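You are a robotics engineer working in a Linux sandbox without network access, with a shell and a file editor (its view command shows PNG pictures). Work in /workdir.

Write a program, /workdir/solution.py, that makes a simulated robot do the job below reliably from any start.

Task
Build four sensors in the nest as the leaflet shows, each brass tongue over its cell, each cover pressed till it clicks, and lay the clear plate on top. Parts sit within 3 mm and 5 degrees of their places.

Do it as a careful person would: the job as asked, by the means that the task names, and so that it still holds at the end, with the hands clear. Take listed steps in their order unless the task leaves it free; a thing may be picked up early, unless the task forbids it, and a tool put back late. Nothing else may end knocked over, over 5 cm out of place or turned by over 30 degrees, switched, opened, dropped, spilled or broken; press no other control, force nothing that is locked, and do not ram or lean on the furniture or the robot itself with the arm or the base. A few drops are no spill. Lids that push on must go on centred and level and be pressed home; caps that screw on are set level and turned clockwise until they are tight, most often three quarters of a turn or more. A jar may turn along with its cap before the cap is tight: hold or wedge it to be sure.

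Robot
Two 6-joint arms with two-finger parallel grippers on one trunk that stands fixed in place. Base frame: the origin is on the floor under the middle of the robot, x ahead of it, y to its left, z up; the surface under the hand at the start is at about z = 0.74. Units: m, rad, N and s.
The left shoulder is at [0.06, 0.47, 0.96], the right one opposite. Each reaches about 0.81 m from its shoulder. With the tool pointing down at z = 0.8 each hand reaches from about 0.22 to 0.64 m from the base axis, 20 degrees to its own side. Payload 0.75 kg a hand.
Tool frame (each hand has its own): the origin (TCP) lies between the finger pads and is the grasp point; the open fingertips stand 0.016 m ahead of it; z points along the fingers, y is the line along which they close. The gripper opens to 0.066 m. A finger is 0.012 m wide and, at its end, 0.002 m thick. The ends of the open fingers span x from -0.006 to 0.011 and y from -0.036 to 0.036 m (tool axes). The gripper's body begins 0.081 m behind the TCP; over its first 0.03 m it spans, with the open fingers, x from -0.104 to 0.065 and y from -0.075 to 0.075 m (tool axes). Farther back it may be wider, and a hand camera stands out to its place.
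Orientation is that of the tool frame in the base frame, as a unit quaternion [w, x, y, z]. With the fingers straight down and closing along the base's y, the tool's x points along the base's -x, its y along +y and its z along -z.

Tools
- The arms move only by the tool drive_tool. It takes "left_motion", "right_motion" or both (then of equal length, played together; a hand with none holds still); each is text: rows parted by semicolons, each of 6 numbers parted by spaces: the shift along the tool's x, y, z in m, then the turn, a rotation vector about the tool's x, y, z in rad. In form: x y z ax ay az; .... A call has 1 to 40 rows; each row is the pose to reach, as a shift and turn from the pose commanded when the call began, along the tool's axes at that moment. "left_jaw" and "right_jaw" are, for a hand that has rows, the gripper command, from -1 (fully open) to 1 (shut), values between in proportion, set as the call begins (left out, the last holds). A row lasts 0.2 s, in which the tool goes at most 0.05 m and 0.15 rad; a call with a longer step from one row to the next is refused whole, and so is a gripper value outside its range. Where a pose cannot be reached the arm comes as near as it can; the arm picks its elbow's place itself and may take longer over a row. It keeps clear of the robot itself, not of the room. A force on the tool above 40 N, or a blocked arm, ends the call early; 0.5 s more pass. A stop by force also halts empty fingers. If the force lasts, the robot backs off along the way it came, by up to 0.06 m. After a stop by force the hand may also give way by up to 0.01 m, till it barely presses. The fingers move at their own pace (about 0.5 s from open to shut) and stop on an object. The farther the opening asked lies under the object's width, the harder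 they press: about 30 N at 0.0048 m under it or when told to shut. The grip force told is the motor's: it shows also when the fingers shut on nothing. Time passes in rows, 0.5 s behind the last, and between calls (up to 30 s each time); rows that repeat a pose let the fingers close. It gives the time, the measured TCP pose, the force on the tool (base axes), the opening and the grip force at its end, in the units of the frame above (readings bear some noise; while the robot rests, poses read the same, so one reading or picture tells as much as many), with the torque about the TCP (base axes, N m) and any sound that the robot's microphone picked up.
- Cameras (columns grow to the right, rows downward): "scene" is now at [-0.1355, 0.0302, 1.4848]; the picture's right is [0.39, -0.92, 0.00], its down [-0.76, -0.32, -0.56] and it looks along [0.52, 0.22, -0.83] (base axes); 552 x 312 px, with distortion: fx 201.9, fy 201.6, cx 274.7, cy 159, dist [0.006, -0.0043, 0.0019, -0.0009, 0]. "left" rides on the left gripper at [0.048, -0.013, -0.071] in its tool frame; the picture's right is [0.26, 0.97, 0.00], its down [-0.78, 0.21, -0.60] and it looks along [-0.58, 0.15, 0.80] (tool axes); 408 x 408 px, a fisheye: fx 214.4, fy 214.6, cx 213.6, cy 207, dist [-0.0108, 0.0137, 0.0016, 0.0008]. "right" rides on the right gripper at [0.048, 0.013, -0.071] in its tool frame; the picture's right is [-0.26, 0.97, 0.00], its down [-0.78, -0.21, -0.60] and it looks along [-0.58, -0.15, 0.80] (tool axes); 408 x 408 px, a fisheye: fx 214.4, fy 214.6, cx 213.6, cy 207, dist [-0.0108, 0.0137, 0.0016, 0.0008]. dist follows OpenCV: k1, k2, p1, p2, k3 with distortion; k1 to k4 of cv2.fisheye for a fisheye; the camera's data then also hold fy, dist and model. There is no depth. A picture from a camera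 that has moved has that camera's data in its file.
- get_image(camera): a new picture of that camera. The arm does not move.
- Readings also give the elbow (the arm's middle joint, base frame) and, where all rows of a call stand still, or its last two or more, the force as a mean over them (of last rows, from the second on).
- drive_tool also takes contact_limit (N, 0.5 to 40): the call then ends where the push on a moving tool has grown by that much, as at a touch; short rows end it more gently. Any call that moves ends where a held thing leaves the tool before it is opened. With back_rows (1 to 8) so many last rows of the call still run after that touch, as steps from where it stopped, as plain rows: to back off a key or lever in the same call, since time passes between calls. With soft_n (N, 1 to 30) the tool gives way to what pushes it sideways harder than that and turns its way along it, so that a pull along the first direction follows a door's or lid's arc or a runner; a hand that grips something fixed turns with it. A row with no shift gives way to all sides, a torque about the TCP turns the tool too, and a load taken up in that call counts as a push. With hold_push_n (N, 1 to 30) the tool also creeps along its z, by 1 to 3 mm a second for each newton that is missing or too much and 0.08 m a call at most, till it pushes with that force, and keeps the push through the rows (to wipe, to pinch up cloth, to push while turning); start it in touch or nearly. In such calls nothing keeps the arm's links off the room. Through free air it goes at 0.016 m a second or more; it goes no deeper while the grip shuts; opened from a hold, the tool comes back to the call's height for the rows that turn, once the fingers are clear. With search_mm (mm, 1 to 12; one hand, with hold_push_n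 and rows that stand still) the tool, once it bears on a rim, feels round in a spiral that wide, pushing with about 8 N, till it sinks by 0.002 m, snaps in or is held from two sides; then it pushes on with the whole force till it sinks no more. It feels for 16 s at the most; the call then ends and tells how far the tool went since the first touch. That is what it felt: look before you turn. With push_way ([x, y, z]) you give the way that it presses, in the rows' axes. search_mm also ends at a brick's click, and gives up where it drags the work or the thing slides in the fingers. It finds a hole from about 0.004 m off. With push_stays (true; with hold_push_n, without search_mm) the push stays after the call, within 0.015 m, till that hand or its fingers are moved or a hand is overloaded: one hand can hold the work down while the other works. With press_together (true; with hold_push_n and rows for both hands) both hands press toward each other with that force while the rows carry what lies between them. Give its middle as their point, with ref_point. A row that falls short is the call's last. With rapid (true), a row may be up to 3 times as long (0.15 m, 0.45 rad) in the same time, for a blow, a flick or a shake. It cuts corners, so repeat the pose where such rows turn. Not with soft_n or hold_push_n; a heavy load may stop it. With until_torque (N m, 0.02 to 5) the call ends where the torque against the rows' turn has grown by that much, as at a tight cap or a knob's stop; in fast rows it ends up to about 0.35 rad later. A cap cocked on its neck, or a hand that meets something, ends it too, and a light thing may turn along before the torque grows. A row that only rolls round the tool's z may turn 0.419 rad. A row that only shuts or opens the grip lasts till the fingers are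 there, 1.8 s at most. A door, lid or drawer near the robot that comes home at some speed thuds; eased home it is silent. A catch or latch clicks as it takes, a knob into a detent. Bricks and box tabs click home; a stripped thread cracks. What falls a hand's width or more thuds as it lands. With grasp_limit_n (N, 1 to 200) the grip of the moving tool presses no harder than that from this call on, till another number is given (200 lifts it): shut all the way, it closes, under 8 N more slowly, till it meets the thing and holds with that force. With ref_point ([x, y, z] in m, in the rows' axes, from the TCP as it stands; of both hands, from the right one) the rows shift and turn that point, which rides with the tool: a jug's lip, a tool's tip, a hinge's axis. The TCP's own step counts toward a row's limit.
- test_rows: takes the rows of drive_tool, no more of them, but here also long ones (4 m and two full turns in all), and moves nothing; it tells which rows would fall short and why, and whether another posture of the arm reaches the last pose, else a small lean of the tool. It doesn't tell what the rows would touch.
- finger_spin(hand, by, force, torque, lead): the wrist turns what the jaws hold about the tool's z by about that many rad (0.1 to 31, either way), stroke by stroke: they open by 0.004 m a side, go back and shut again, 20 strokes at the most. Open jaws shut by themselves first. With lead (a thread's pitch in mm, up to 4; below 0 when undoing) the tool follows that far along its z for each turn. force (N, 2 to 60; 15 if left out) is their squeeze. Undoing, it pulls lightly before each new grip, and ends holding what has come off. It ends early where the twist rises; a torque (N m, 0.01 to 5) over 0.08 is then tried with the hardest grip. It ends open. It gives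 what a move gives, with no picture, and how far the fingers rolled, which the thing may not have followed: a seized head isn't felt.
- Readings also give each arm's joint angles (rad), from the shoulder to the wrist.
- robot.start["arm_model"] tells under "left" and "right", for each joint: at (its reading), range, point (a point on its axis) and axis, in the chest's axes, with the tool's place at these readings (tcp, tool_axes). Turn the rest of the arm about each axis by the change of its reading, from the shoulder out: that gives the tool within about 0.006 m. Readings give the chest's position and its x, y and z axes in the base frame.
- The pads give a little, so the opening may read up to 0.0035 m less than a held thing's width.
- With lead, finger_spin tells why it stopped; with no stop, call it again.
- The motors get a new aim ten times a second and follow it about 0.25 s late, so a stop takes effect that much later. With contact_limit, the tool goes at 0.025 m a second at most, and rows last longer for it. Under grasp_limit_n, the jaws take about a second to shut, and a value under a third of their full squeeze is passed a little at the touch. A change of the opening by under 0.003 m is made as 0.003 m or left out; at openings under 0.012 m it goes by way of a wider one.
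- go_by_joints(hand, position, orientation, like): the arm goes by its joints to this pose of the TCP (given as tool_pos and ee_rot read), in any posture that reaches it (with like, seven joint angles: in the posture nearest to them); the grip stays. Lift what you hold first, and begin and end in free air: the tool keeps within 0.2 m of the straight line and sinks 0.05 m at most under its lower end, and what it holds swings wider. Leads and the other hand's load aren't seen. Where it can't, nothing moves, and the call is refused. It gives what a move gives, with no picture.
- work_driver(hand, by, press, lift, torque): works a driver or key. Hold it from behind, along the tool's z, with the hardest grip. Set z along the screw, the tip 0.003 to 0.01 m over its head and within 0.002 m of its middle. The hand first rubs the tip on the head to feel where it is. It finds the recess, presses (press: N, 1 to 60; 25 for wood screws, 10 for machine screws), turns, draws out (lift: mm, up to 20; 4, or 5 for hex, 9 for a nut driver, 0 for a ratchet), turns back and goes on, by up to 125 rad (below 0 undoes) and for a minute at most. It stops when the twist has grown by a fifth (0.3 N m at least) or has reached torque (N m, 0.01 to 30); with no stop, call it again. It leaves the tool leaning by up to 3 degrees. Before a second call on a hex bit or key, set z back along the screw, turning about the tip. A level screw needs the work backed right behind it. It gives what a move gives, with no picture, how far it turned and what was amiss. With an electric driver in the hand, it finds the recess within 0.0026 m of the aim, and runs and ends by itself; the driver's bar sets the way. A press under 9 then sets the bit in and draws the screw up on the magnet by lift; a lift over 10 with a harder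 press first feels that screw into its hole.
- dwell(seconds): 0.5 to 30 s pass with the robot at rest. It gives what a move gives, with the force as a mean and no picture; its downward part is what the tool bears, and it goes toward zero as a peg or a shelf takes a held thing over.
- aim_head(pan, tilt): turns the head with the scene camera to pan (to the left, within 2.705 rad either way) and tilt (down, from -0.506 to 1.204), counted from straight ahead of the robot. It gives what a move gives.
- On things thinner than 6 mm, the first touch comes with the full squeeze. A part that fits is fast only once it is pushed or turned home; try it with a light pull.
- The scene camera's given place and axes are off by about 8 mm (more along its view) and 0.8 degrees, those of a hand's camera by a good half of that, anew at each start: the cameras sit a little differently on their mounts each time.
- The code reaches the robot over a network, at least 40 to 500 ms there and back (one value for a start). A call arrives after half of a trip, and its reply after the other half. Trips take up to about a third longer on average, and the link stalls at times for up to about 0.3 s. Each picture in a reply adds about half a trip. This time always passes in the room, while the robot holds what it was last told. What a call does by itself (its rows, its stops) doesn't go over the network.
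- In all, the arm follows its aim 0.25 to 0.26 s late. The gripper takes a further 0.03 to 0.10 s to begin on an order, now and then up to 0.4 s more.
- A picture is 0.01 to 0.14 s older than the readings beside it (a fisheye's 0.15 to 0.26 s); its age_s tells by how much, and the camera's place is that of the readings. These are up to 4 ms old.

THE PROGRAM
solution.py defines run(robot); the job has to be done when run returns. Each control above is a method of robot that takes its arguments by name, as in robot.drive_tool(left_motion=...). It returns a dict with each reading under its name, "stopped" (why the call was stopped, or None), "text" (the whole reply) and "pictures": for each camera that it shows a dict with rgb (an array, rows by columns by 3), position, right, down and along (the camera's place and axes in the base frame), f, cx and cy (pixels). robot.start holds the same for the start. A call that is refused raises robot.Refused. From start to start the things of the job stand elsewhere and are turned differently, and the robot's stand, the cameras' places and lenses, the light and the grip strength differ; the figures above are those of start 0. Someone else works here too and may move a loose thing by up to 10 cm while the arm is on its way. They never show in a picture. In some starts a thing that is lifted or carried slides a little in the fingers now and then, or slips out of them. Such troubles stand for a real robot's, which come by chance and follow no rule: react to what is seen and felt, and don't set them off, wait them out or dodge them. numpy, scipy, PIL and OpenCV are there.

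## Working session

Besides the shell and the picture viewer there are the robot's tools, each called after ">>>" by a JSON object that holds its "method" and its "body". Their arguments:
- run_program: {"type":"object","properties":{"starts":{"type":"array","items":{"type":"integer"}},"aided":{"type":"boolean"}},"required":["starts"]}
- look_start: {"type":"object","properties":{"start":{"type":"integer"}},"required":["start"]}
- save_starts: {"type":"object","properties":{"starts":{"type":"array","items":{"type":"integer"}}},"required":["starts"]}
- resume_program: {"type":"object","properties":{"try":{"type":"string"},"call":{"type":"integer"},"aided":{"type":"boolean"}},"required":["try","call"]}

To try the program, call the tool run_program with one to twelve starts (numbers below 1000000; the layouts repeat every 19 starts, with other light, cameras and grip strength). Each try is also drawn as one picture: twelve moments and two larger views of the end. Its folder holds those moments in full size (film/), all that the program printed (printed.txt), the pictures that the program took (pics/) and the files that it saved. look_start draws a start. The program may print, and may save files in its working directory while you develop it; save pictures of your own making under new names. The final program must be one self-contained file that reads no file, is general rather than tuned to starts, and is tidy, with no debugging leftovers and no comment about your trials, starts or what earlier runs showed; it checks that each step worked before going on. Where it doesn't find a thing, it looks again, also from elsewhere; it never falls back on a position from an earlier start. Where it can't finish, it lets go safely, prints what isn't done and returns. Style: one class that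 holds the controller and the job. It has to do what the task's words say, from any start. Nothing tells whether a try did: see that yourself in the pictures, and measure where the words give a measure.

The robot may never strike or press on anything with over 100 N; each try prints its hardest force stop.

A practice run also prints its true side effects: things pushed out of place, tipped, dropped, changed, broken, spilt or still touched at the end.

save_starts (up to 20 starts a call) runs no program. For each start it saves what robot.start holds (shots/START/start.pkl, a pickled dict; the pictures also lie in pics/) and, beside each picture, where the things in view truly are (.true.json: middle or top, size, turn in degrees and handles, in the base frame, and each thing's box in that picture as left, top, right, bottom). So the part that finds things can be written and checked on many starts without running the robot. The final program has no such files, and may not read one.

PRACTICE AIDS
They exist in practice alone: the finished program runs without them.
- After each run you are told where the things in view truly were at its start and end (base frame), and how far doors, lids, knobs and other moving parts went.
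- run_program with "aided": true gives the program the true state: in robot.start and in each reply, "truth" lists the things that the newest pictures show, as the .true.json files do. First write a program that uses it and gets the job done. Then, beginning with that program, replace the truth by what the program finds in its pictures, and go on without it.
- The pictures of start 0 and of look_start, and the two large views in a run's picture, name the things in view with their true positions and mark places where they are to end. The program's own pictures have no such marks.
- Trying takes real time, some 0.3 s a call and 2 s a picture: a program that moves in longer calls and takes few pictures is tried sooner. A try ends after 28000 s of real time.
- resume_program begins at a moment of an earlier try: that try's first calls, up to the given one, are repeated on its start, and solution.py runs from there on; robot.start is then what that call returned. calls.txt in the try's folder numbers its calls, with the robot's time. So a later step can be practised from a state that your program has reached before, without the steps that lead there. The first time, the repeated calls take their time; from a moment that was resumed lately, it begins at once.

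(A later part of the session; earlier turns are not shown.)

```bash
cd /workdir; cat src/c_vis.py src/d_find.py
```

```text
# ---------------------------------------------------------------- fitting shapes to pictures
# A view is a hand camera's picture with the camera's pose T, the picture's colour gradients and a
# mask (free) of the pixels that the gripper itself doesn't cover.

CONTRAST = np.array([[1 / 3, 1 / 3, 1 / 3], [1.5, -1.5, 0], [0.75, 0.75, -1.5]], np.float32)


def make_view(picture):
    view = Record(rgb=picture["rgb"], focal=np.array([picture["f"], picture["fy"]]),
                  centre=np.array([picture["cx"], picture["cy"]]), bend=np.array(picture["dist"]), T=np.eye(4))
    smooth = cv2.GaussianBlur(view.rgb.astype(np.float32), (0, 0), 0.6)
    view.slopes = [cv2.Sobel(smooth, cv2.CV_32F, 1 - k, k, scale=1 / 8) for k in (0, 1)]
    rows, columns = np.indices(view.rgb.shape[:2])
    view.lit = np.hypot(columns - view.centre[0], rows - view.centre[1]) < 1.11 * view.focal[0]
    view.free, view.blurred, view.colours = view.lit, {}, colour_classes(view.rgb)
    return view


def to_pixels(view, points):
    """Where points given in the camera's axes show in its fisheye picture."""
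    radius = np.maximum(norm(points[..., :2]), 1e-12)
    angle = np.arctan2(radius, points[..., 2])
    scale = angle * np.polyval([*view.bend[::-1], 1], angle ** 2) / radius
    return points[..., :2] * scale[..., None] * view.focal + view.centre


def project(view, points):
    return to_pixels(view, apply(inverse(view.T), points))


def on_plane(view, pixels, z):
    """Where the rays through these pixels meet the level plane at height z."""
    way = (np.asarray(pixels, float) - view.centre) / view.focal
    angle = bent = norm(way)
    for _ in range(8):
        angle = bent / np.polyval([*view.bend[::-1], 1], np.minimum(angle, 1.2) ** 2)
    rays = np.concatenate([unit(way) * np.sin(angle)[..., None], np.cos(angle)[..., None]], -1) @ view.T[:3, :3].T
    return view.T[:3, 3] + rays * ((z - view.T[2, 3]) / np.minimum(rays[..., 2:], -0.02))


def sample(image, pixels, how=cv2.INTER_LINEAR):
    pixels = np.asarray(pixels, np.float32)
    grid = pixels.reshape(-1, pixels.shape[-2], 2)
    return cv2.remap(image, grid, None, how).reshape(pixels.shape[:-1] + image.shape[2:])


def is_free(view, pixels):
    return sample(view.free.astype(np.uint8), pixels, cv2.INTER_NEAREST) > 0


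def silhouette(view, solids, margin):
    """The mask of the pixels that these solids cover, widened by some pixels."""
    mask = np.zeros(view.free.shape, np.uint8)
    for solid in solids:
        points = apply(inverse(view.T), solid.corners)
        hull = cv2.convexHull((points[:, :2] / np.maximum(points[:, 2:], 2 * MM)).astype(np.float32))[:, 0]
        rays = unit(ring(hull, 1.0))
        outline = rays[:, None] + (np.roll(rays, -1, 0) - rays)[:, None] * np.linspace(0, 1, 12)[:, None]
        cv2.fillPoly(mask, [np.round(to_pixels(view, outline.reshape(-1, 3))).astype(np.int32)], 1)
    return cv2.dilate(mask, cv2.getStructuringElement(cv2.MORPH_ELLIPSE, (2 * margin + 1,) * 2)) > 0


def hidden(points, eye, solids):
    """Which points the solids hide from the eye."""
    covered = np.zeros(len(points), bool)
    distance, way = norm(eye - points), unit(eye - points)
    for solid in solids:
        middle = solid.corners.mean(0)
        near = np.flatnonzero(way @ unit(eye - middle) > np.sqrt(max(
            1 - (norm(solid.corners - middle).max() / norm(eye - middle)) ** 2, 0)) - 1e-4)
        height = points[near] @ solid.planes[:, :3].T + solid.planes[:, 3] + 0.05 * MM
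        rate = way[near] @ solid.planes[:, :3].T
        meets = -height / np.where(np.abs(rate) < 1e-9, 1e-9, rate)
        enters = np.where(rate < 0, meets, 0).max(1, initial=0)
        leaves = np.minimum(np.where(rate >= 0, meets, 9).min(1), distance[near])
        covered[near] |= leaves - enters > 0.4 * MM
    return covered


def edges_in_view(view, shape, T, others=()):
    """The indices and weights of the shape's edge points that should show."""
    eye = apply(inverse(T), view.T[:3, 3])
    first, second = (((eye - shape.at) * face).sum(1) > 0 for face in (shape.face, shape.other))
    weight = np.where(first != second, shape.rim, (first & second) * shape.crease)
    i = np.flatnonzero(weight > 0)
    i = i[is_free(view, project(view, apply(T, shape.at[i])))]
    i = i[~hidden(shape.at[i], eye, shape.solids)]
    i = i[~hidden(apply(T, shape.at[i]), view.T[:3, 3], others)]
    return i, weight[i]


def edge_pixels(view, shape, T, i):
    """Each edge point's pixel, outward normal there, length in pixels, and how its pixel moves with it."""
    seen = inverse(view.T) @ T
    points = apply(seen, shape.at[i])
    pixels = to_pixels(view, points)
    rate = (to_pixels(view, points[:, None] + 1e-5 * seen[:3, :3].T) - pixels[:, None]) * 1e5
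    along, outward = (np.einsum("ni,nij->nj", way[i], rate) for way in (shape.way, shape.out))
    normal = unit(along)[:, ::-1] * (-1, 1)
    normal *= np.where((normal * outward).sum(1) < 0, -1, 1)[:, None]
    return pixels, normal, norm(along) * shape.length[i], rate


def edge_strength(slopes, pixels, normal, tint, how):
    """How strong an edge across the normal each pixel shows, and how well it runs the right way."""
    right, down = (sample(slope, pixels, how) for slope in slopes)
    across = right * normal[..., :1] + down * normal[..., 1:]
    size, askew = norm(across @ CONTRAST.T), norm((down * normal[..., :1] - right * normal[..., 1:]) @ CONTRAST.T)
    strength = np.where(tint.any(-1), np.maximum((across * tint).sum(-1), 0), size)
    return strength, size ** 2 / (size ** 2 + 2 * askew ** 2 + 1e-6)


def match_edges(view, shape, T, i, reach):
    """How far along its normal each point finds its edge, how clear that is, and how the pose moves it."""
    pixels, normal, length, rate = edge_pixels(view, shape, T, i)
    steps = np.arange(-reach - 0.5, reach + 0.75, 0.5)
    strength, aligned = edge_strength(view.slopes, pixels[:, None] + steps[:, None] * normal[:, None],
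                                      normal[:, None], shape.tint[i, None], cv2.INTER_CUBIC)
    before, here, after = strength[:, :-2], strength[:, 1:-1], strength[:, 2:]
    clear = here / (here + 6) * aligned[:, 1:-1] * (here >= before) * (here > after) * (here > 1.5)
    best = np.arange(len(i)), (clear * np.exp(-(steps[1:-1] / reach) ** 2)).argmax(1)
    curve = np.minimum(before[best] - 2 * here[best] + after[best], -1e-6)
    offset = steps[best[1] + 1] + 0.25 * np.clip((before[best] - after[best]) / curve, -1, 1)
    pull = np.einsum("nij,nj->ni", rate, normal)
    return offset, clear[best], np.minimum(length, 4) / 3, np.c_[pull, np.cross(shape.at[i], pull)]


def spread(shift, lift, tilt, yaw):
    """The covariance of a pose with these deviations along and about its level and upright axes."""
    return np.diag(np.array([shift, shift, lift, tilt, tilt, yaw]) ** 2)


def fit(views, shape, T, cov, reaches=(4, 3, 2, 2), expected=None, others=(), slack=0.0):
    """Refines the pose T, expected with covariance cov; each camera may be off by slack."""
    expected, prior, size = T if expected is None else expected, np.linalg.inv(cov), 6 + 3 * len(views)
    for turn, reach in enumerate(reaches):
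        if turn in (0, 2):
            shown = [edges_in_view(view, shape, T, others) for view in views]
            if sum(len(i) for i, _ in shown) < 8:
                return Record(T=T, cov=cov, score=0.0, amount=0.0)
            shifts = np.zeros(size - 6)
        rows = []
        for k, (view, (i, weight)) in enumerate(zip(views, shown)):
            if len(i):
                own = slice(3 * k, 3 * k + 3)
                offset, clear, share, rate = match_edges(view, shape, T @ pose(shifts[own]), i, reach)
                extra = np.zeros((len(i), size - 6))
                extra[:, own] = rate[:, :3]
                rows.append(np.c_[offset, clear, share * weight, rate, extra])
        offset, clear, weight, *_ = (table := np.vstack(rows)).T
        J, step = table[:, 3:], np.zeros(size)
        hold = np.eye(size) / max(slack, 1e-7) ** 2
        hold[:6, :6] = prior
        for k in range(5):
            trust = weight * clear / (1 + ((offset - J @ step) / max(0.5, reach / (1.5 + k))) ** 2) ** 2
            trust = trust / max(0.5, reach / 4) ** 2
            system = J.T @ (J * trust[:, None]) + hold
            step = np.linalg.solve(system, J.T @ (trust * offset) - hold @ np.r_[change(expected, T), shifts])
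        T, shifts = changed(T, step[:6]), shifts + step[6:]
    score = (weight * clear * np.exp(-(offset - J @ step) ** 2 / 0.8)).sum() / weight.sum()
    return Record(T=T, cov=np.linalg.inv(system)[:6, :6], score=score, amount=weight.sum())


def grid(*axes):
    """All combinations of (half range, step) along some axes."""
    ticks = [np.arange(-round(half / step), round(half / step) + 1) * step for half, step in axes]
    return np.stack(np.meshgrid(*ticks), -1).reshape(-1, len(axes))


def sweep(view, shape, T, shifts, blur, others=()):
    """The edge strength under the shape's outline for each of these shifts (in base axes) of its pose."""
    i, weight = edges_in_view(view, shape, T, others)
    if len(i) < 8:
        return np.zeros(len(shifts))
    if blur not in view.blurred:
        view.blurred[blur] = [cv2.GaussianBlur(s * view.free[..., None], (0, 0), blur) * (1 + blur) for s in view.slopes]
    _, normal, length, _ = edge_pixels(view, shape, T, i)
    total = np.cumsum(weight * np.minimum(length, 4))
    pick = np.searchsorted(total, (np.arange(100) + 0.5) / 100 * total[-1])
    pixels = project(view, apply(T, shape.at[i[pick]]) + shifts[:, None])
    strength, aligned = edge_strength(view.blurred[blur], pixels, normal[pick], shape.tint[i[pick]], cv2.INTER_LINEAR)
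    return (strength / (strength + 10) * aligned).mean(1)


def search(view, shape, poses, shifts, blur=1.5, keep=3, others=()):
    """The few best, clearly different, among all these poses with all these shifts."""
    scores = np.array([sweep(view, shape, T, shifts, blur, others) for T in poses])
    marks, found, outlines = shape.at[::max(1, len(shape.at) // 12)], [], []
    for k in np.argsort(-scores.ravel())[:200]:
        T = pose(shifts[k % len(shifts)]) @ poses[k // len(shifts)]
        outline = project(view, apply(T, marks))
        if all(norm(outline - other).mean() > 2.5 * blur for other in outlines):
            found.append(T)
            outlines.append(outline)
            if len(found) == keep:
                break
    return found


def best_of(fits):
    return max(fits, key=lambda result: result.score, default=Record(score=0.0, amount=0.0))


# ---------------------------------------------------------------- finding things by colour

MAT_HEIGHT = 0.75
CLEAR_SIGHT = np.array([-np.sin(0.22), 0, np.cos(0.22)])
SURVEY = ((0.46, 0.44, -1.57, 0), (0.46, 0.24, -1.57, 0), (0.46, 0.04, -1.57, 0),
          (0.58, 0.14, 0, 0), (0.58, 0.36, 0, 0), (0.36, 0.34, 0, 0), (0.35, 0.08, 0.4, 0))
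CALIBRATION_VIEWS = ((0.2, -2.2, 0.1), (0.17, -1.0, 0.55), (0.17, 0.1, 0.0), (0.17, 1.1, 0.55), (0.2, 2.3, 0.1))


def whiten(cov):
    return np.linalg.inv(np.linalg.cholesky(cov))


def red_marks(view, z):
    """The middles of the red patches on the plane at height z that are as large as the nest's arrows."""
    r, g, b = np.moveaxis(cv2.GaussianBlur(view.rgb.astype(np.float32), (0, 0), 0.8), -1, 0)
    red = (r - 2 * g + b > 0.1 * (r + g + b) + 6) & (r > 1.25 * g) & (r > b) & view.free
    marks = []
    for outline in cv2.findContours(red.astype(np.uint8), cv2.RETR_EXTERNAL, cv2.CHAIN_APPROX_NONE)[0]:
        points = on_plane(view, outline[:, 0], z)
        moments = cv2.moments((points[:, :2] / MM).astype(np.float32))
        if 50 < moments["m00"] < 450 and norm(points - view.T[:3, 3]).max() < 0.42:
            marks.append((moments["m00"], np.array([moments["m10"], moments["m01"], 0]) / moments["m00"] * MM + z * UP))
    return [middle for _, middle in sorted(marks, key=lambda m: -m[0])[:6]]


MAT, WOOD, GREEN, BRASS, GREY, BLACK, GLARE = range(7)
HUES = np.array([[-0.55, 0.0], [0.25, -0.38], [-0.55, -0.62], [0.2, -0.95], [0.0, 0.02]], np.float32)


def colour_classes(rgb):
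    """Each pixel's colour class, after balancing the picture's cast and brightness on the mat."""
    smooth = cv2.GaussianBlur(rgb.astype(np.float32), (0, 0), 0.8) + 6
    hue, light = np.log(smooth[..., ::2] / smooth[..., 1:2]), smooth[..., 1]
    teal = (hue[..., 0] < -0.25) & (hue[..., 1] - hue[..., 0] > 0.25) & (light > 50)
    level = 150
    if teal.sum() > 1000:
        hue, level = hue + np.clip(HUES[MAT] - np.median(hue[teal], 0), -0.15, 0.15) * (0.6, 1), np.median(light[teal])
    classes = norm(hue[..., None, :] - HUES).argmin(-1).astype(np.uint8)
    classes[(light < 0.6 * level) & ((classes == GREY) | (light < 0.22 * level))] = BLACK
    classes[smooth.min(-1) > 215] = GLARE
    return classes


def patch(x0, x1, y0, y1, z, *colours):
    """Points on a top face, with the colour classes that it may show."""
    points = grid((0.5, 0.25), (0.5, 0.25)) * (x1 - x0, y1 - y0) + ((x0 + x1) / 2, (y0 + y1) / 2)
    return ring(points, z) * MM, colours


# For each kind of part: how many there are; the height at which it usually rests over the mat; the
# step and the reach of a search; the turn after which it looks the same and the step of the turns
# tried; the blob that betrays it (height, inner and outer radius, worth of each colour class); its paint.
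KINDS = dict(
    plate=Record(sure=0.33, count=1, rest=8 * MM, grain=3 * MM, reach=9 * MM, period=180, turn=3,
                 blob=(30, 12, 30, {BLACK: 1}),
                 paint=[patch(-8, 8, -8, 8, 34, BLACK), patch(24, 100, -30, 30, 12, MAT, GREY, WOOD, GLARE),
                        patch(-100, -24, -30, 30, 12, MAT, GREY, WOOD, GLARE)]),
    shell=Record(sure=0.33, count=4, rest=0, grain=4 * MM, reach=24 * MM, period=360, turn=10,
                 blob=(8, 15, 50, {BLACK: 1, GREY: 0.6, BRASS: 1}),
                 paint=[patch(-21, -14, -3.5, 3.5, 9, BRASS, WOOD, GLARE), patch(7, 22, -8, 8, 9, BLACK, GREY),
                        patch(-7, -2, -11, 11, 9, BLACK, GREY)]),
    cover=Record(sure=0.55, count=4, rest=0, grain=4 * MM, reach=24 * MM, period=180, turn=10,
                 blob=(11, 15, 46, {GREY: 1, GLARE: 0.9, BLACK: 0.7}),
                 paint=[patch(x - 6, x + 6, -11, 11, 12, GREY, GLARE, BLACK) for x in (-19, 19)]),
    module=Record(sure=0.3, count=4, rest=0, grain=2.2 * MM, reach=11 * MM, period=360, turn=15,
                  blob=(5, 12, 28, {GREEN: 1.6, BRASS: 1, GLARE: 0.5, GREY: 0.2}),
                  paint=[patch(-10, 10, y - 0.5, y + 0.5, 5.4, GREEN, GLARE) for y in (-9.3, 9.3)]
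                  + [patch(-25, -14, -1, 1, 6.4, BRASS, WOOD, GLARE)]),
    cell=Record(sure=0.5, count=4, rest=8 * MM, grain=2 * MM, reach=10 * MM, period=1, turn=1,
                blob=(12, 10, 21, {GREY: 1, GLARE: 1, BLACK: 1, WOOD: 0.9}),
                paint=[patch(-7, 7, -7, 7, 5, GREY, GLARE, BLACK, WOOD)]))

MAP_STEP = 2 * MM
MAP = np.stack(np.meshgrid(np.arange(0.2, 0.76, MAP_STEP), np.arange(-0.64, 0.64, MAP_STEP), indexing="ij"), -1)
LEVEL = [np.eye(4)]
TILTS = [about(2, way) @ about(0, angle * DEG) @ about(2, -way)
         for angle in (22, 45) for way in np.arange(8) * np.pi / 4]


def sharpness(view, points):
    """How finely a view shows a level surface at these points, in pixels per square mm."""
    way = view.T[:3, 3] - points
    upright = way[..., 2] / norm(way)
    return (view.focal[0] * MM / norm(way)) ** 2 * upright * (upright > 0.45) * is_free(view, project(view, points))


def colour_map(views, z):
    """The share of each colour class on the level plane at height z; all zero where no view shows it."""
    points = np.dstack([MAP, np.full(MAP.shape[:2], z)])
    shares = np.zeros(MAP.shape[:2] + (GLARE + 1,), np.float32)
    for view in views:
        fine = sharpness(view, points)
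        classes = sample(view.colours, project(view, points), cv2.INTER_NEAREST)
        shares += np.eye(GLARE + 1, dtype=np.float32)[classes] * (fine ** 2 * (fine > 0.2))[..., None]
    return shares / np.maximum(shares.sum(-1, keepdims=True), 1e-9)


def map_cell(points):
    cells = np.round((points[..., :2] - MAP[0, 0]) / MAP_STEP).astype(int)
    return tuple(np.clip(cells[..., k], 0, MAP.shape[k] - 1) for k in (0, 1))


def map_outline(solids):
    """The map's cells over which these solids stand."""
    mask = np.zeros(MAP.shape[:2], np.uint8)
    for solid in solids:
        cells = np.round((solid.corners[:, :2] - MAP[0, 0]) / MAP_STEP)[:, ::-1].astype(np.int32)
        cv2.fillConvexPoly(mask, cv2.convexHull(cells), 1)
    return mask > 0


def map_distance(mask):
    """Each cell's distance from the masked ones."""
    return cv2.distanceTransform((~mask).astype(np.uint8), cv2.DIST_L2, 5) * MAP_STEP


def mat_outline(shares):
    """The map's cells inside the mat's edge."""
    teal = cv2.morphologyEx((shares[..., MAT] > 0.6).astype(np.uint8), cv2.MORPH_OPEN, np.ones((7, 7), np.uint8))
    box = cv2.boxPoints(cv2.minAreaRect(cv2.findNonZero(teal)))
    return cv2.fillConvexPoly(np.zeros_like(teal), np.round(box).astype(np.int32), 1) > 0


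def blobs(views, kind, ground, allowed):
    """The places where the colours hint at a part of this kind, the likeliest first."""
    height, inner, outer, worth = KINDS[kind].blob
    value = colour_map(views, ground + height * MM) @ np.array([worth.get(c, 0) for c in range(GLARE + 1)], np.float32)
    distance = norm(grid((outer + 4, 2), (outer + 4, 2))).reshape(2 * round(outer / 2 + 2) + 1, -1)
    core, halo = distance <= inner, np.abs(distance - outer) <= 4
    response = cv2.filter2D(value * allowed, -1, core / core.sum()) - 0.8 * cv2.filter2D(value * allowed, -1, halo / halo.sum())
    places = []
    while response.max() > 0.15 and len(places) < 14:
        place = MAP[np.unravel_index(response.argmax(), response.shape)]
        places.append(np.r_[place, ground + height * MM])
        response[norm(MAP - place) < outer * MM] = 0
    return places


def paint_match(views, kind, T):
    """The share of a part's patches that show their colours."""
    shares = []
    for points, colours in KINDS[kind].paint:
        pixels = [(view, project(view, apply(T, points))) for view in views]
        seen = np.concatenate([sample(view.colours, p, cv2.INTER_NEAREST)[is_free(view, p)] for view, p in pixels])
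        shares.append(np.isin(seen, colours).mean() if len(seen) else 0.7)
    return np.mean(shares)


def judged(result, views, kind):
    """Weighs a fit's score by the part's colours."""
    result.score *= 0.3 + 0.7 * paint_match(views, kind, result.T)
    return result


def identify(views, kind, place, ground, tilts):
    """The best fit of a part of this kind round a place, in the views that show it best."""
    traits, shape = KINDS[kind], SHAPES[kind]
    around = place + ring(circle(traits.blob[2] * 0.7 * MM, sides=8), 0)
    worth = [sharpness(view, around).mean() * (sharpness(view, around) > 0).mean() ** 2 for view in views]
    views = [views[k] for k in np.argsort(worth)[::-1][:3] if worth[k] > 0.3 * max(worth)]
    upright = tilts is LEVEL
    middle = pose(-UP * (place[2] - ground - traits.rest))
    poses = [pose(place) @ tilt @ about(2, yaw * DEG) @ middle for tilt in tilts
             for yaw in np.arange(0, traits.period, traits.turn * (1 if upright else 1.5))]
    cov = spread(10 * MM, 6 * MM, 0.02 if upright else 0.3, 0.2)
    fits = []
    for view in views[:2 if upright else 1]:
        sight = place - view.T[:3, 3]
        steps = grid((traits.reach, traits.grain), (traits.reach, traits.grain), (10 * MM * (norm(sight) < 0.17), 10 * MM))
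        shifts = steps * (1, 1, 0) + steps[:, 2:] * sight / sight[2]
        blur = round(0.55 * traits.grain * view.focal[0] / norm(sight) * 2) / 2
        for T in search(view, shape, poses, shifts, blur, 2 if upright else 6):
            rough = fit([view], shape, T, cov, (2 * blur + 2, 2 * blur + 1, blur + 2, 3))
            fits.append(judged(fit(views, shape, rough.T, cov, (6, 4, 3, 2, 2), slack=2 * MM), views, kind))
    return best_of(fits)
```

```bash
cd /workdir; cat src/e_plan.py src/f_ctl.py
```

```text
# ---------------------------------------------------------------- grips, seats and clearances

WIDEST = 0.066
OPEN_GRIPPER = joined([GRIPPER_BODY, finger_shape(WIDEST)])
PARKED = dict(left=pose((0.33, 0.52, 0.95)) @ DOWN, right=pose((0.33, -0.52, 0.95)) @ DOWN)
MAT_THICKNESS = 11 * MM

# Where each part sits (a shell in its pocket, the plate on the nest, the rest in the shell), how far
# over that place it meets its guides, how much play these leave, and its weight.
SEATS = dict(shell=Record(T=np.eye(4), entry=5 * MM, inside=3.2 * MM, play=1.0 * MM, weight=0.3),
             cell=Record(T=pose((-17.5 * MM, 0, 10.7 * MM)), entry=2.7 * MM, inside=1.4 * MM, play=1.0 * MM, weight=0.0),
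             module=Record(T=pose((14.75 * MM, 0, 10.7 * MM)), entry=2.7 * MM, inside=1.4 * MM, play=1.0 * MM, weight=0.0),
             cover=Record(T=pose((0, 0, 8 * MM)), entry=2.7 * MM, inside=1.4 * MM, play=1.0 * MM, weight=0.1),
             plate=Record(T=pose((0, 0, 20 * MM)), entry=22 * MM, inside=18 * MM, play=1.5 * MM, weight=2.5))


def make_grips(width, turns, height, steepest=45, rough=False):
    """Tool poses in a part's axes: the pads' lowest point at this height, the tool leaning about the closing line."""
    grips = []
    for turn in turns:
        for lean in np.arange(-steepest, steepest + 1, 5) * DEG:
            corner = TIP + (4.8 * MM * np.clip(lean / 0.4, -1, 1), 0, 0)
            z = height * MM + (4.8 * MM - abs(corner[0] - TIP[0])) * abs(np.sin(lean))
            T = flat(0, 0, z, turn * DEG) @ about(1, -lean) @ DOWN @ pose(-corner)
            grips.append(Record(T=T, width=width * MM, rough=rough, cost=3 * rough + ((lean + 0.15) / 0.5) ** 2))
    return grips


def beside_stem(grips, level):
    """These grips, shifted to either side until the fingers clear the shell's stem, which lies lower by level."""
    edges = np.vstack([np.linspace((x0, 0, 15.75), (x1, 0, -44), 80) for x0, x1 in ((-1.7, -23.3), (7.9, 19.8))]) * MM
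    shifted = []
    for grip in grips:
        x, _, z = (apply(grip.T, edges) / MM + level * UP).T
        for side in (-1, 1):
            shift = 3.5 + max((half - side * x[z < top]).max(initial=0) for half, top in ((8.75, 12), (6.6, 18.5)))
            if shift < 25:
                shifted.append(Record(T=pose((side * shift * MM, 0, 0)) @ grip.T, width=grip.width, rough=False,
                                      cost=grip.cost + (shift / 25) ** 4))
    return shifted


GRIPS = dict(
    shell=beside_stem(make_grips(34, (0, 180), 4.0), 0),
    cell=make_grips(24.5, (0, 90, 180, 270), 1.0),
    module=make_grips(23, (0, 180), 2.0) + make_grips(34.7, (48.5, 131.5, 228.5, 311.5), 1.2, rough=True),
    cover=beside_stem(make_grips(34, (0, 180), 4.5), 8),
    plate=make_grips(28, range(0, 360, 15), 16, 55))


def look_alikes(kind, T):
    """The poses in which a part looks the same."""
    turns = dict(cell=range(0, 360, 15), cover=(0, 180), plate=(0, 180)).get(kind, (0,))
    return [T @ about(2, turn * DEG) for turn in turns]


def strain(arm, T):
    """The cost of working at these tool poses: high near the arm's limits, infinite beyond them."""
    within = reachable(arm, T, 2 * MM) & reachable(arm, pose(UP * 0.02) @ T, 1 * MM)
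    cost = np.maximum(stretch(arm, T) - 0.57, 0) ** 2 / 0.022 ** 2 + (joints_for(arm, T)[..., 5] / 3) ** 6
    return np.where(within, cost, np.inf)


def drawn_in(arm, T):
    """The pose, drawn toward the shoulder as far as the arm's reach demands."""
    inward = unit((arm.shoulder - T[:3, 3] + HAND * T[:3, 2]) * (1, 1, 0))
    for distance in np.arange(0, 0.2, 1 * MM):
        if reachable(arm, pose(inward * distance) @ T):
            return pose(inward * distance) @ T
    return T


def depth_gap(points, solids, most):
    """The least distance of the points from the solids, negative inside them, up to a bound."""
    for solid in solids:
        low, high = solid.corners.min(0) - most, solid.corners.max(0) + most
        near = points[((points > low) & (points < high)).all(1)]
        most = (near @ solid.planes[:, :3].T + solid.planes[:, 3]).max(1).min(initial=most)
    return most


def distance_between(mover, T, fixed, most=0.012):
    points, solids = apply(T, mover.at), moved_solids(mover.solids, T)
    low, high = points.min(0) - most, points.max(0) + most
    near = [s for s in fixed.solids if (s.corners.max(0) > low).all() and (s.corners.min(0) < high).all()]
    inside = fixed.at[((fixed.at > low) & (fixed.at < high)).all(1)]
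    return min(depth_gap(points, near, most), depth_gap(inside, solids, most))


def droop(arm, q):
    """How far each joint sags under its load, and by how much more it trails through friction."""
    lever = -jacobian(arm, q, (0, 0, -0.11))[2]
    sag = lever * (0, 0.043, 0.033, 0.2, 0.023, 0)
    if arm.held is not None:
        sag = sag - jacobian(arm, q, TIP)[2] * SEATS[arm.held.kind].weight / STIFFNESS
    return sag, np.array([0.0045, 0.0015, 0.006, 0.001, 0.0, 0.003]) + np.abs(lever) * (0, 0.022, 0, 0, 0, 0)


STIFFNESS = np.array([43, 265, 227, 15, 37, 15])


def within_reach(q):
    return np.clip(q, JOINT_LOW + (0, 0, 0.13, 0, 0, -0.05), JOINT_HIGH + 0.05)


def slide_spread(held, deviations):
    """The covariance of a held part's pose, from deviations along and about the tool's axes at the fingertips."""
    X = pose(-TIP) @ held
    A = np.kron(np.eye(2), X[:3, :3].T)
    A[:3, 3:] = X[:3, :3].T @ np.cross(np.eye(3), X[:3, 3]).T
    return A @ np.diag(np.square(deviations)) @ A.T


# ---------------------------------------------------------------- the controller and the job

STEPS = ([("shell", (0, 1, 2, 3))] + [(kind, pockets) for pockets in ((0,), (1, 2, 3)) for kind in ("cell", "module", "cover")]
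         + [("plate", (0,))])
ENDS = {kind: np.array([[-half, 0, 0], [half, 0, 0]]) * MM
        for kind, half in dict(shell=36, cell=12, module=13, cover=36, plate=103).items()}
OPEN_WIDE, OPEN_NARROW = 10 * MM, 5 * MM
RELAY_COST = 4.0
PADS = TIP + np.array([[0, -0.02, 0], [0, 0.02, 0]])
AIMS = np.array([(0, 0), (0, 0), (0, 0), (0.6, 0.6), (-0.6, -0.6), (0.6, -0.6), (-0.6, 0.6), (0, 0),
                 (1.2, 0), (-1.2, 0), (0, 1.2), (0, -1.2)]) @ np.eye(2, 3)
TURNABOUT = np.array([0.002, 0.001, 0.001, 0.004, 0.004, 0.004])


class Mishap(Exception):
    """A step went wrong in a way that can be made good."""


class CannotFinish(Exception):
    """The job can't be carried on."""


class SensorBuilder:
    """Drives both arms, keeps track of the things on the bench and does the job."""

    def __init__(self, robot):
        self.robot, self.reading = robot, robot.start
        self.arms = [self.new_arm("left", -1), self.new_arm("right", 1)]
        self.nest, self.mat_height, self.far_edge = None, MAT_HEIGHT, 0.68
        self.loose, self.sensors, self.done = [], [{} for _ in POCKETS], set()
        self.mat = self.taken = None

    def new_arm(self, name, side):
        arm = Record(name=name, side=side, shoulder=np.array([0.06, -0.47 * side, 0.96]), offset=np.zeros(6),
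                     command=None, goal=None, way=np.zeros(6), adrift=True, held=None, parked=True)
        picture = self.reading["pictures"][name]
        axes = Rotation.from_matrix(np.c_[picture["right"], picture["down"], picture["along"]]).as_matrix()
        arm.mount = inverse(self.read_pose(arm)) @ pose(picture["position"], axes)
        return arm

    # ------------------------------------------------------------ moving

    def read_pose(self, arm):
        w, x, y, z = self.reading[arm.name + "_ee_rot"]
        return pose(self.reading[arm.name + "_tool_pos"], Rotation.from_quat([x, y, z, w]).as_matrix())

    def gap(self, arm):
        return self.reading[arm.name + "_finger_gap"]

    def joints(self, arm):
        return joints_for(arm, self.read_pose(arm)) + arm.offset

    def tool(self, arm):
        return tool_pose(arm, self.joints(arm))

    def anchor(self, arm, T):
        """Goes to a pose given outright, so that the pose from which rows count is known."""
        x, y, z, w = Rotation.from_matrix(T[:3, :3]).as_quat()
        self.reading = self.robot.go_by_joints(
            hand=arm.name, position=T[:3, 3].tolist(), orientation=[float(w), float(x), float(y), float(z)],
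            like=np.insert(joints_for(arm, T), 2, 0).tolist())
        arm.command, arm.goal, arm.adrift = T, self.joints(arm), False

    def send(self, arm, aims, gap=None):
        """Plays joint aims as rows."""
        rows, last = [], arm.command
        for aim in aims:
            start = joints_for(arm, last)
            step = change(last, tool_pose(arm, aim))
            count = int(max(norm(step[:3]) / 0.04, np.abs(aim - start).sum() / 0.2, norm(step[3:]) / 0.125)) + 1
            rows += [tool_pose(arm, start + (aim - start) * (k + 1) / count) for k in range(count)]
            last = rows[-1]
        for first in range(0, len(rows), 40):
            batch = rows[first:first + 40]
            order = {arm.name + "_motion": "; ".join(" ".join(f"{v:.6f}" for v in change(arm.command, T)) for T in batch)}
            if gap is not None:
                order[arm.name + "_jaw"] = float(np.clip(1 - 2 * gap / WIDEST, -1, 1))
            self.reading = self.robot.drive_tool(**order)
            arm.command = batch[-1]
            if self.reading["stopped"]:
                arm.command, arm.goal, arm.adrift = self.read_pose(arm), self.joints(arm), True
                raise Mishap(self.reading["stopped"])

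    def follow(self, arm, path, gap=None):
        """Follows joint angles, leading each joint by as much as its load and friction hold it back."""
        aims = []
        for q in path:
            arm.way, arm.goal = np.clip(arm.way + (q - arm.goal) / TURNABOUT, -1, 1), q
            sag, friction = droop(arm, q)
            aims.append(within_reach(q - arm.offset - sag + friction * arm.way))
        self.send(arm, aims + aims[-1:], gap)

    def glide(self, arm, T, step=8 * MM, gap=None):
        """Moves the tool in a straight line to a pose."""
        start = tool_pose(arm, arm.goal)
        way = change(start, T)
        count = int(max(norm(way[:3]) / step, norm(way[3:]) / 0.08)) + 1
        self.follow(arm, [joints_for(arm, changed(start, way * (k + 1) / count)) for k in range(count)], gap)

    def lift(self, arm, height, step=4 * MM, gap=None):
        self.glide(arm, drawn_in(arm, raised(tool_pose(arm, arm.goal), height)), step, gap)

    def set_gap(self, arm, gap):
        self.send(arm, [joints_for(arm, arm.command)] * 4, gap)

    def nudge(self, arm, drop, points, shifts, step=1.5 * MM):
        """Lowers the tool while the wrist alone, which sticks least, shifts these points of it sideways."""
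        rows = np.vstack([jacobian(arm, arm.goal, point)[:2, 3:] for point in points])
        wrist = np.linalg.solve(rows.T @ rows + np.eye(3) * 1e-4, rows.T @ shifts[:, :2].ravel())
        start = tool_pose(arm, arm.goal + np.r_[0, 0, 0, wrist])
        drop += (apply(start, points) - apply(tool_pose(arm, arm.goal), points))[:, 2].mean()
        count = int(abs(drop) / step) + 1
        self.follow(arm, [joints_for(arm, raised(start, -drop * (k + 1) / count)) for k in range(count)])

    def home_in(self, arm, T, points, gains=(1.0, 0.7, 0.5, 0.5, 0.5, 0.5)):
        """Comes down onto a pose in ever shorter steps; the waning gain averages out the arm's tremor."""
        for k, gain in enumerate(gains):
            miss = apply(self.tool(arm), points) - apply(T, points)
            above = miss[:, 2].mean()
            if k >= 2 and abs(above) < 1.2 * MM and norm(miss[:, :2]).max() < 1.0 * MM:
                return
            self.nudge(arm, min(0.55 * above + 1 * MM, above) * (abs(above) > 1.2 * MM), points, -gain * miss)

    def aloft(self, arm, T):
        """The pose, raised over all that stands on the bench and kept off the leaflet behind it."""
        points = OPEN_GRIPPER.at if arm.held is None else np.vstack(
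            [OPEN_GRIPPER.at, apply(arm.held.grip, SHAPES[arm.held.kind].at)])
        points = apply(T, points)
        rise = max(self.mat_height + NEST_HEIGHT + PIN_HEIGHT + 0.018 - points[:, 2].min(), 0)
        back = max((points[:, 0] - 0.4 * (points[:, 2] + rise - self.mat_height)).max() - self.far_edge, 0)
        return drawn_in(arm, pose((-back, 0, rise)) @ T)

    def travel(self, arm, T, gap=None):
        """Goes up, across and down to a pose, with the other arm out of the way."""
        for other in self.arms:
            if other is not arm and not other.parked:
                self.park(other)
        arm.parked = False
        here, there = tool_pose(arm, arm.goal), self.aloft(arm, T)
        start, end = joints_for(arm, self.aloft(arm, here)), joints_for(arm, there)
        if norm(tool_pose(arm, start)[:3, 3] - here[:3, 3]) > 4 * MM:
            self.glide(arm, tool_pose(arm, start), step=0.02)
        count = int(np.abs(end - start).max() / 0.1) + 1
        across = [tool_pose(arm, start + (end - start) * (k + 1) / count) for k in range(count)]
        self.follow(arm, [joints_for(arm, self.aloft(arm, S)) for S in across], gap)
        if norm(there[:3, 3] - T[:3, 3]) > 1 * MM:
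            self.glide(arm, T, step=0.015)

    def park(self, arm):
        arm.parked = True
        self.travel(arm, PARKED[arm.name])
        arm.parked = True

    # ------------------------------------------------------------ looking

    def look(self, arm):
        view = make_view(self.robot.get_image(camera=arm.name)["pictures"][arm.name])
        view.arm, view.q, view.gap = arm, self.joints(arm) - arm.offset, self.gap(arm)
        return self.placed(view)

    @staticmethod
    def placed(view):
        """Gives a view its camera's pose and its gripper's mask, by the arm's present calibration."""
        arm = view.arm
        view.T = arm.mount
        view.free = view.lit & ~silhouette(view, finger_shape(view.gap).solids + BODY_IN_VIEW.solids, 3)
        view.T, view.blurred = tool_pose(arm, view.q + arm.offset) @ arm.mount, {}
        return view

    def viewpoint(self, arm, point, distance, twist, lean=0.0):
        """A tool pose well above the bench from which the camera sees the point clear of the fingers."""
        outward = np.arctan2(*(point - arm.shoulder)[1::-1])
        for tilt in np.arange(lean, 1.0, 0.05):
            aimed = flat(*point, outward) @ about(1, -tilt) @ about(2, twist) @ about(1, 0.15) @ DOWN
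            for away in np.arange(distance, 0.4, 0.01):
                T = aimed @ pose(-arm.mount[:3, 3] - away * CLEAR_SIGHT)
                if apply(T, OPEN_GRIPPER.at)[:, 2].min() > self.mat_height + 0.1:
                    break
            if reachable(arm, T, 0.012):
                return T
        return None

    def survey(self, arm):
        """Pictures of this arm's half of the bench."""
        views = []
        for x, y, twist, lean in SURVEY:
            point = np.array([x, -arm.side * y, self.mat_height])
            outward = np.arctan2(*(point - arm.shoulder)[1::-1])
            self.travel(arm, self.viewpoint(arm, point, 0.225, arm.side * twist - outward, lean), WIDEST)
            views.append(self.look(arm))
        return views

    # ------------------------------------------------------------ calibrating

    def calibrate_mount(self, arm, views):
        """Finds where the camera sits on the gripper from the fingers' outlines."""
        plain = [Record(**{**vars(view), "T": arm.mount, "free": view.lit, "blurred": {}}) for view in views]
        fingers, cov = finger_shape(views[0].gap), spread(6 * MM, 6 * MM, 0.006, 0.006)
        shifts = grid((12 * MM, 1.5 * MM), (12 * MM, 1.5 * MM), (9 * MM, 3 * MM))
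        found = best_of(fit(plain, fingers, T, cov, (5, 4, 3, 2, 2), np.eye(4))
                        for view in plain[:3] for T in search(view, fingers, [np.eye(4)], shifts, keep=2))
        arm.mount = arm.seen_mount = inverse(found.T) @ arm.mount
        arm.mount_cov = found.cov * len(views) + spread(0.1 * MM, 0.1 * MM, 0.001, 0.001)
        return found.score

    def spot_nest(self, view, cov):
        """Finds the nest anywhere in a view, starting from pairs of its red arrows."""
        height = self.mat_height + NEST_HEIGHT
        arrows, guesses = red_marks(view, height), []
        known = [apply(pocket, ARROW_MIDDLE) for pocket in POCKETS]
        for k, a in enumerate(arrows):
            for b in arrows[:k]:
                for c, d in ((0, 1), (1, 0), (0, 2), (2, 0), (0, 3), (1, 2)):
                    if abs(norm(b - a) / norm(known[d] - known[c]) - 1) < 0.16:
                        yaw = np.arctan2(*(b - a)[1::-1]) - np.arctan2(*(known[d] - known[c])[1::-1])
                        guesses.append(flat(*(a + b) / 2, yaw) @ pose(-(known[c] + known[d]) / 2))
        guesses.sort(key=lambda T: -sum(min(norm(apply(T, known) - a)) < 0.02 for a in arrows))
        return best_of(fit([view], SHAPES["nest"], T, cov, (14, 10, 8, 6, 4, 3, 2, 2)) for T in guesses[:6])

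    def calibrate_joints(self, sightings):
        """Finds the joints' offsets, the cameras' mounts and the nest's pose that best explain the sightings."""
        first = levelled(self.nest.T)

        def unpack(x):
            for k, arm in enumerate(self.arms):
                arm.offset = x[12 * k:12 * k + 6]
                arm.mount = inverse(changed(np.eye(4), x[12 * k + 6:12 * k + 12])) @ arm.seen_mount
            self.nest.T = first @ flat(*x[24:])

        def misfit(x):
            unpack(x)
            terms = [[(self.nest.T[2, 3] - NEST_HEIGHT - MAT_HEIGHT) / 0.01]]
            for k, arm in enumerate(self.arms):
                terms += [arm.offset / 0.04, whiten(arm.mount_cov) @ x[12 * k + 6:12 * k + 12]]
            for view, seen, weight in sightings:
                camera = tool_pose(view.arm, view.q + view.arm.offset) @ view.arm.mount
                terms.append(weight @ change(camera @ seen, self.nest.T))
            return np.concatenate(terms)

        result = least_squares(misfit, np.zeros(28), loss="soft_l1", f_scale=2.0, x_scale=0.01)
        unpack(result.x)
        self.mat_height = self.nest.T[2, 3] - NEST_HEIGHT
        return np.sqrt(np.mean(result.fun[25:] ** 2))

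    def get_bearings(self):
        """Surveys the bench, finds the nest and calibrates both arms on it; gives the pictures taken."""
        views, sightings, rough = [], [], spread(0.03, 0.02, 0.08, 0.15)

        def sight(view):
            found = self.spot_nest(view, rough)
            if found.score > 0.33 and found.amount > 150:
                weight = whiten(4 * found.cov + spread(0.6 * MM, 0.6 * MM, 0.003, 0.003))
                self.nest = self.nest or Record(kind="nest", T=found.T)
                sightings.append((view, inverse(view.T) @ nearest_half_turn(found.T, self.nest.T), weight))

        for arm in self.arms:
            self.anchor(arm, PARKED[arm.name])
        for arm in self.arms:
            own = self.survey(arm)
            self.calibrate_mount(arm, own)
            for view in own:
                sight(self.placed(view))
            views += own
            if self.nest is not None:
                for distance, twist, lean in CALIBRATION_VIEWS:
                    self.travel(arm, self.viewpoint(arm, self.nest.T[:3, 3], distance, twist, lean))
                    views.append(self.look(arm))
                    sight(views[-1])
            self.park(arm)
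        self.calibrate_joints(sightings)
        return [self.placed(view) for view in views]
```

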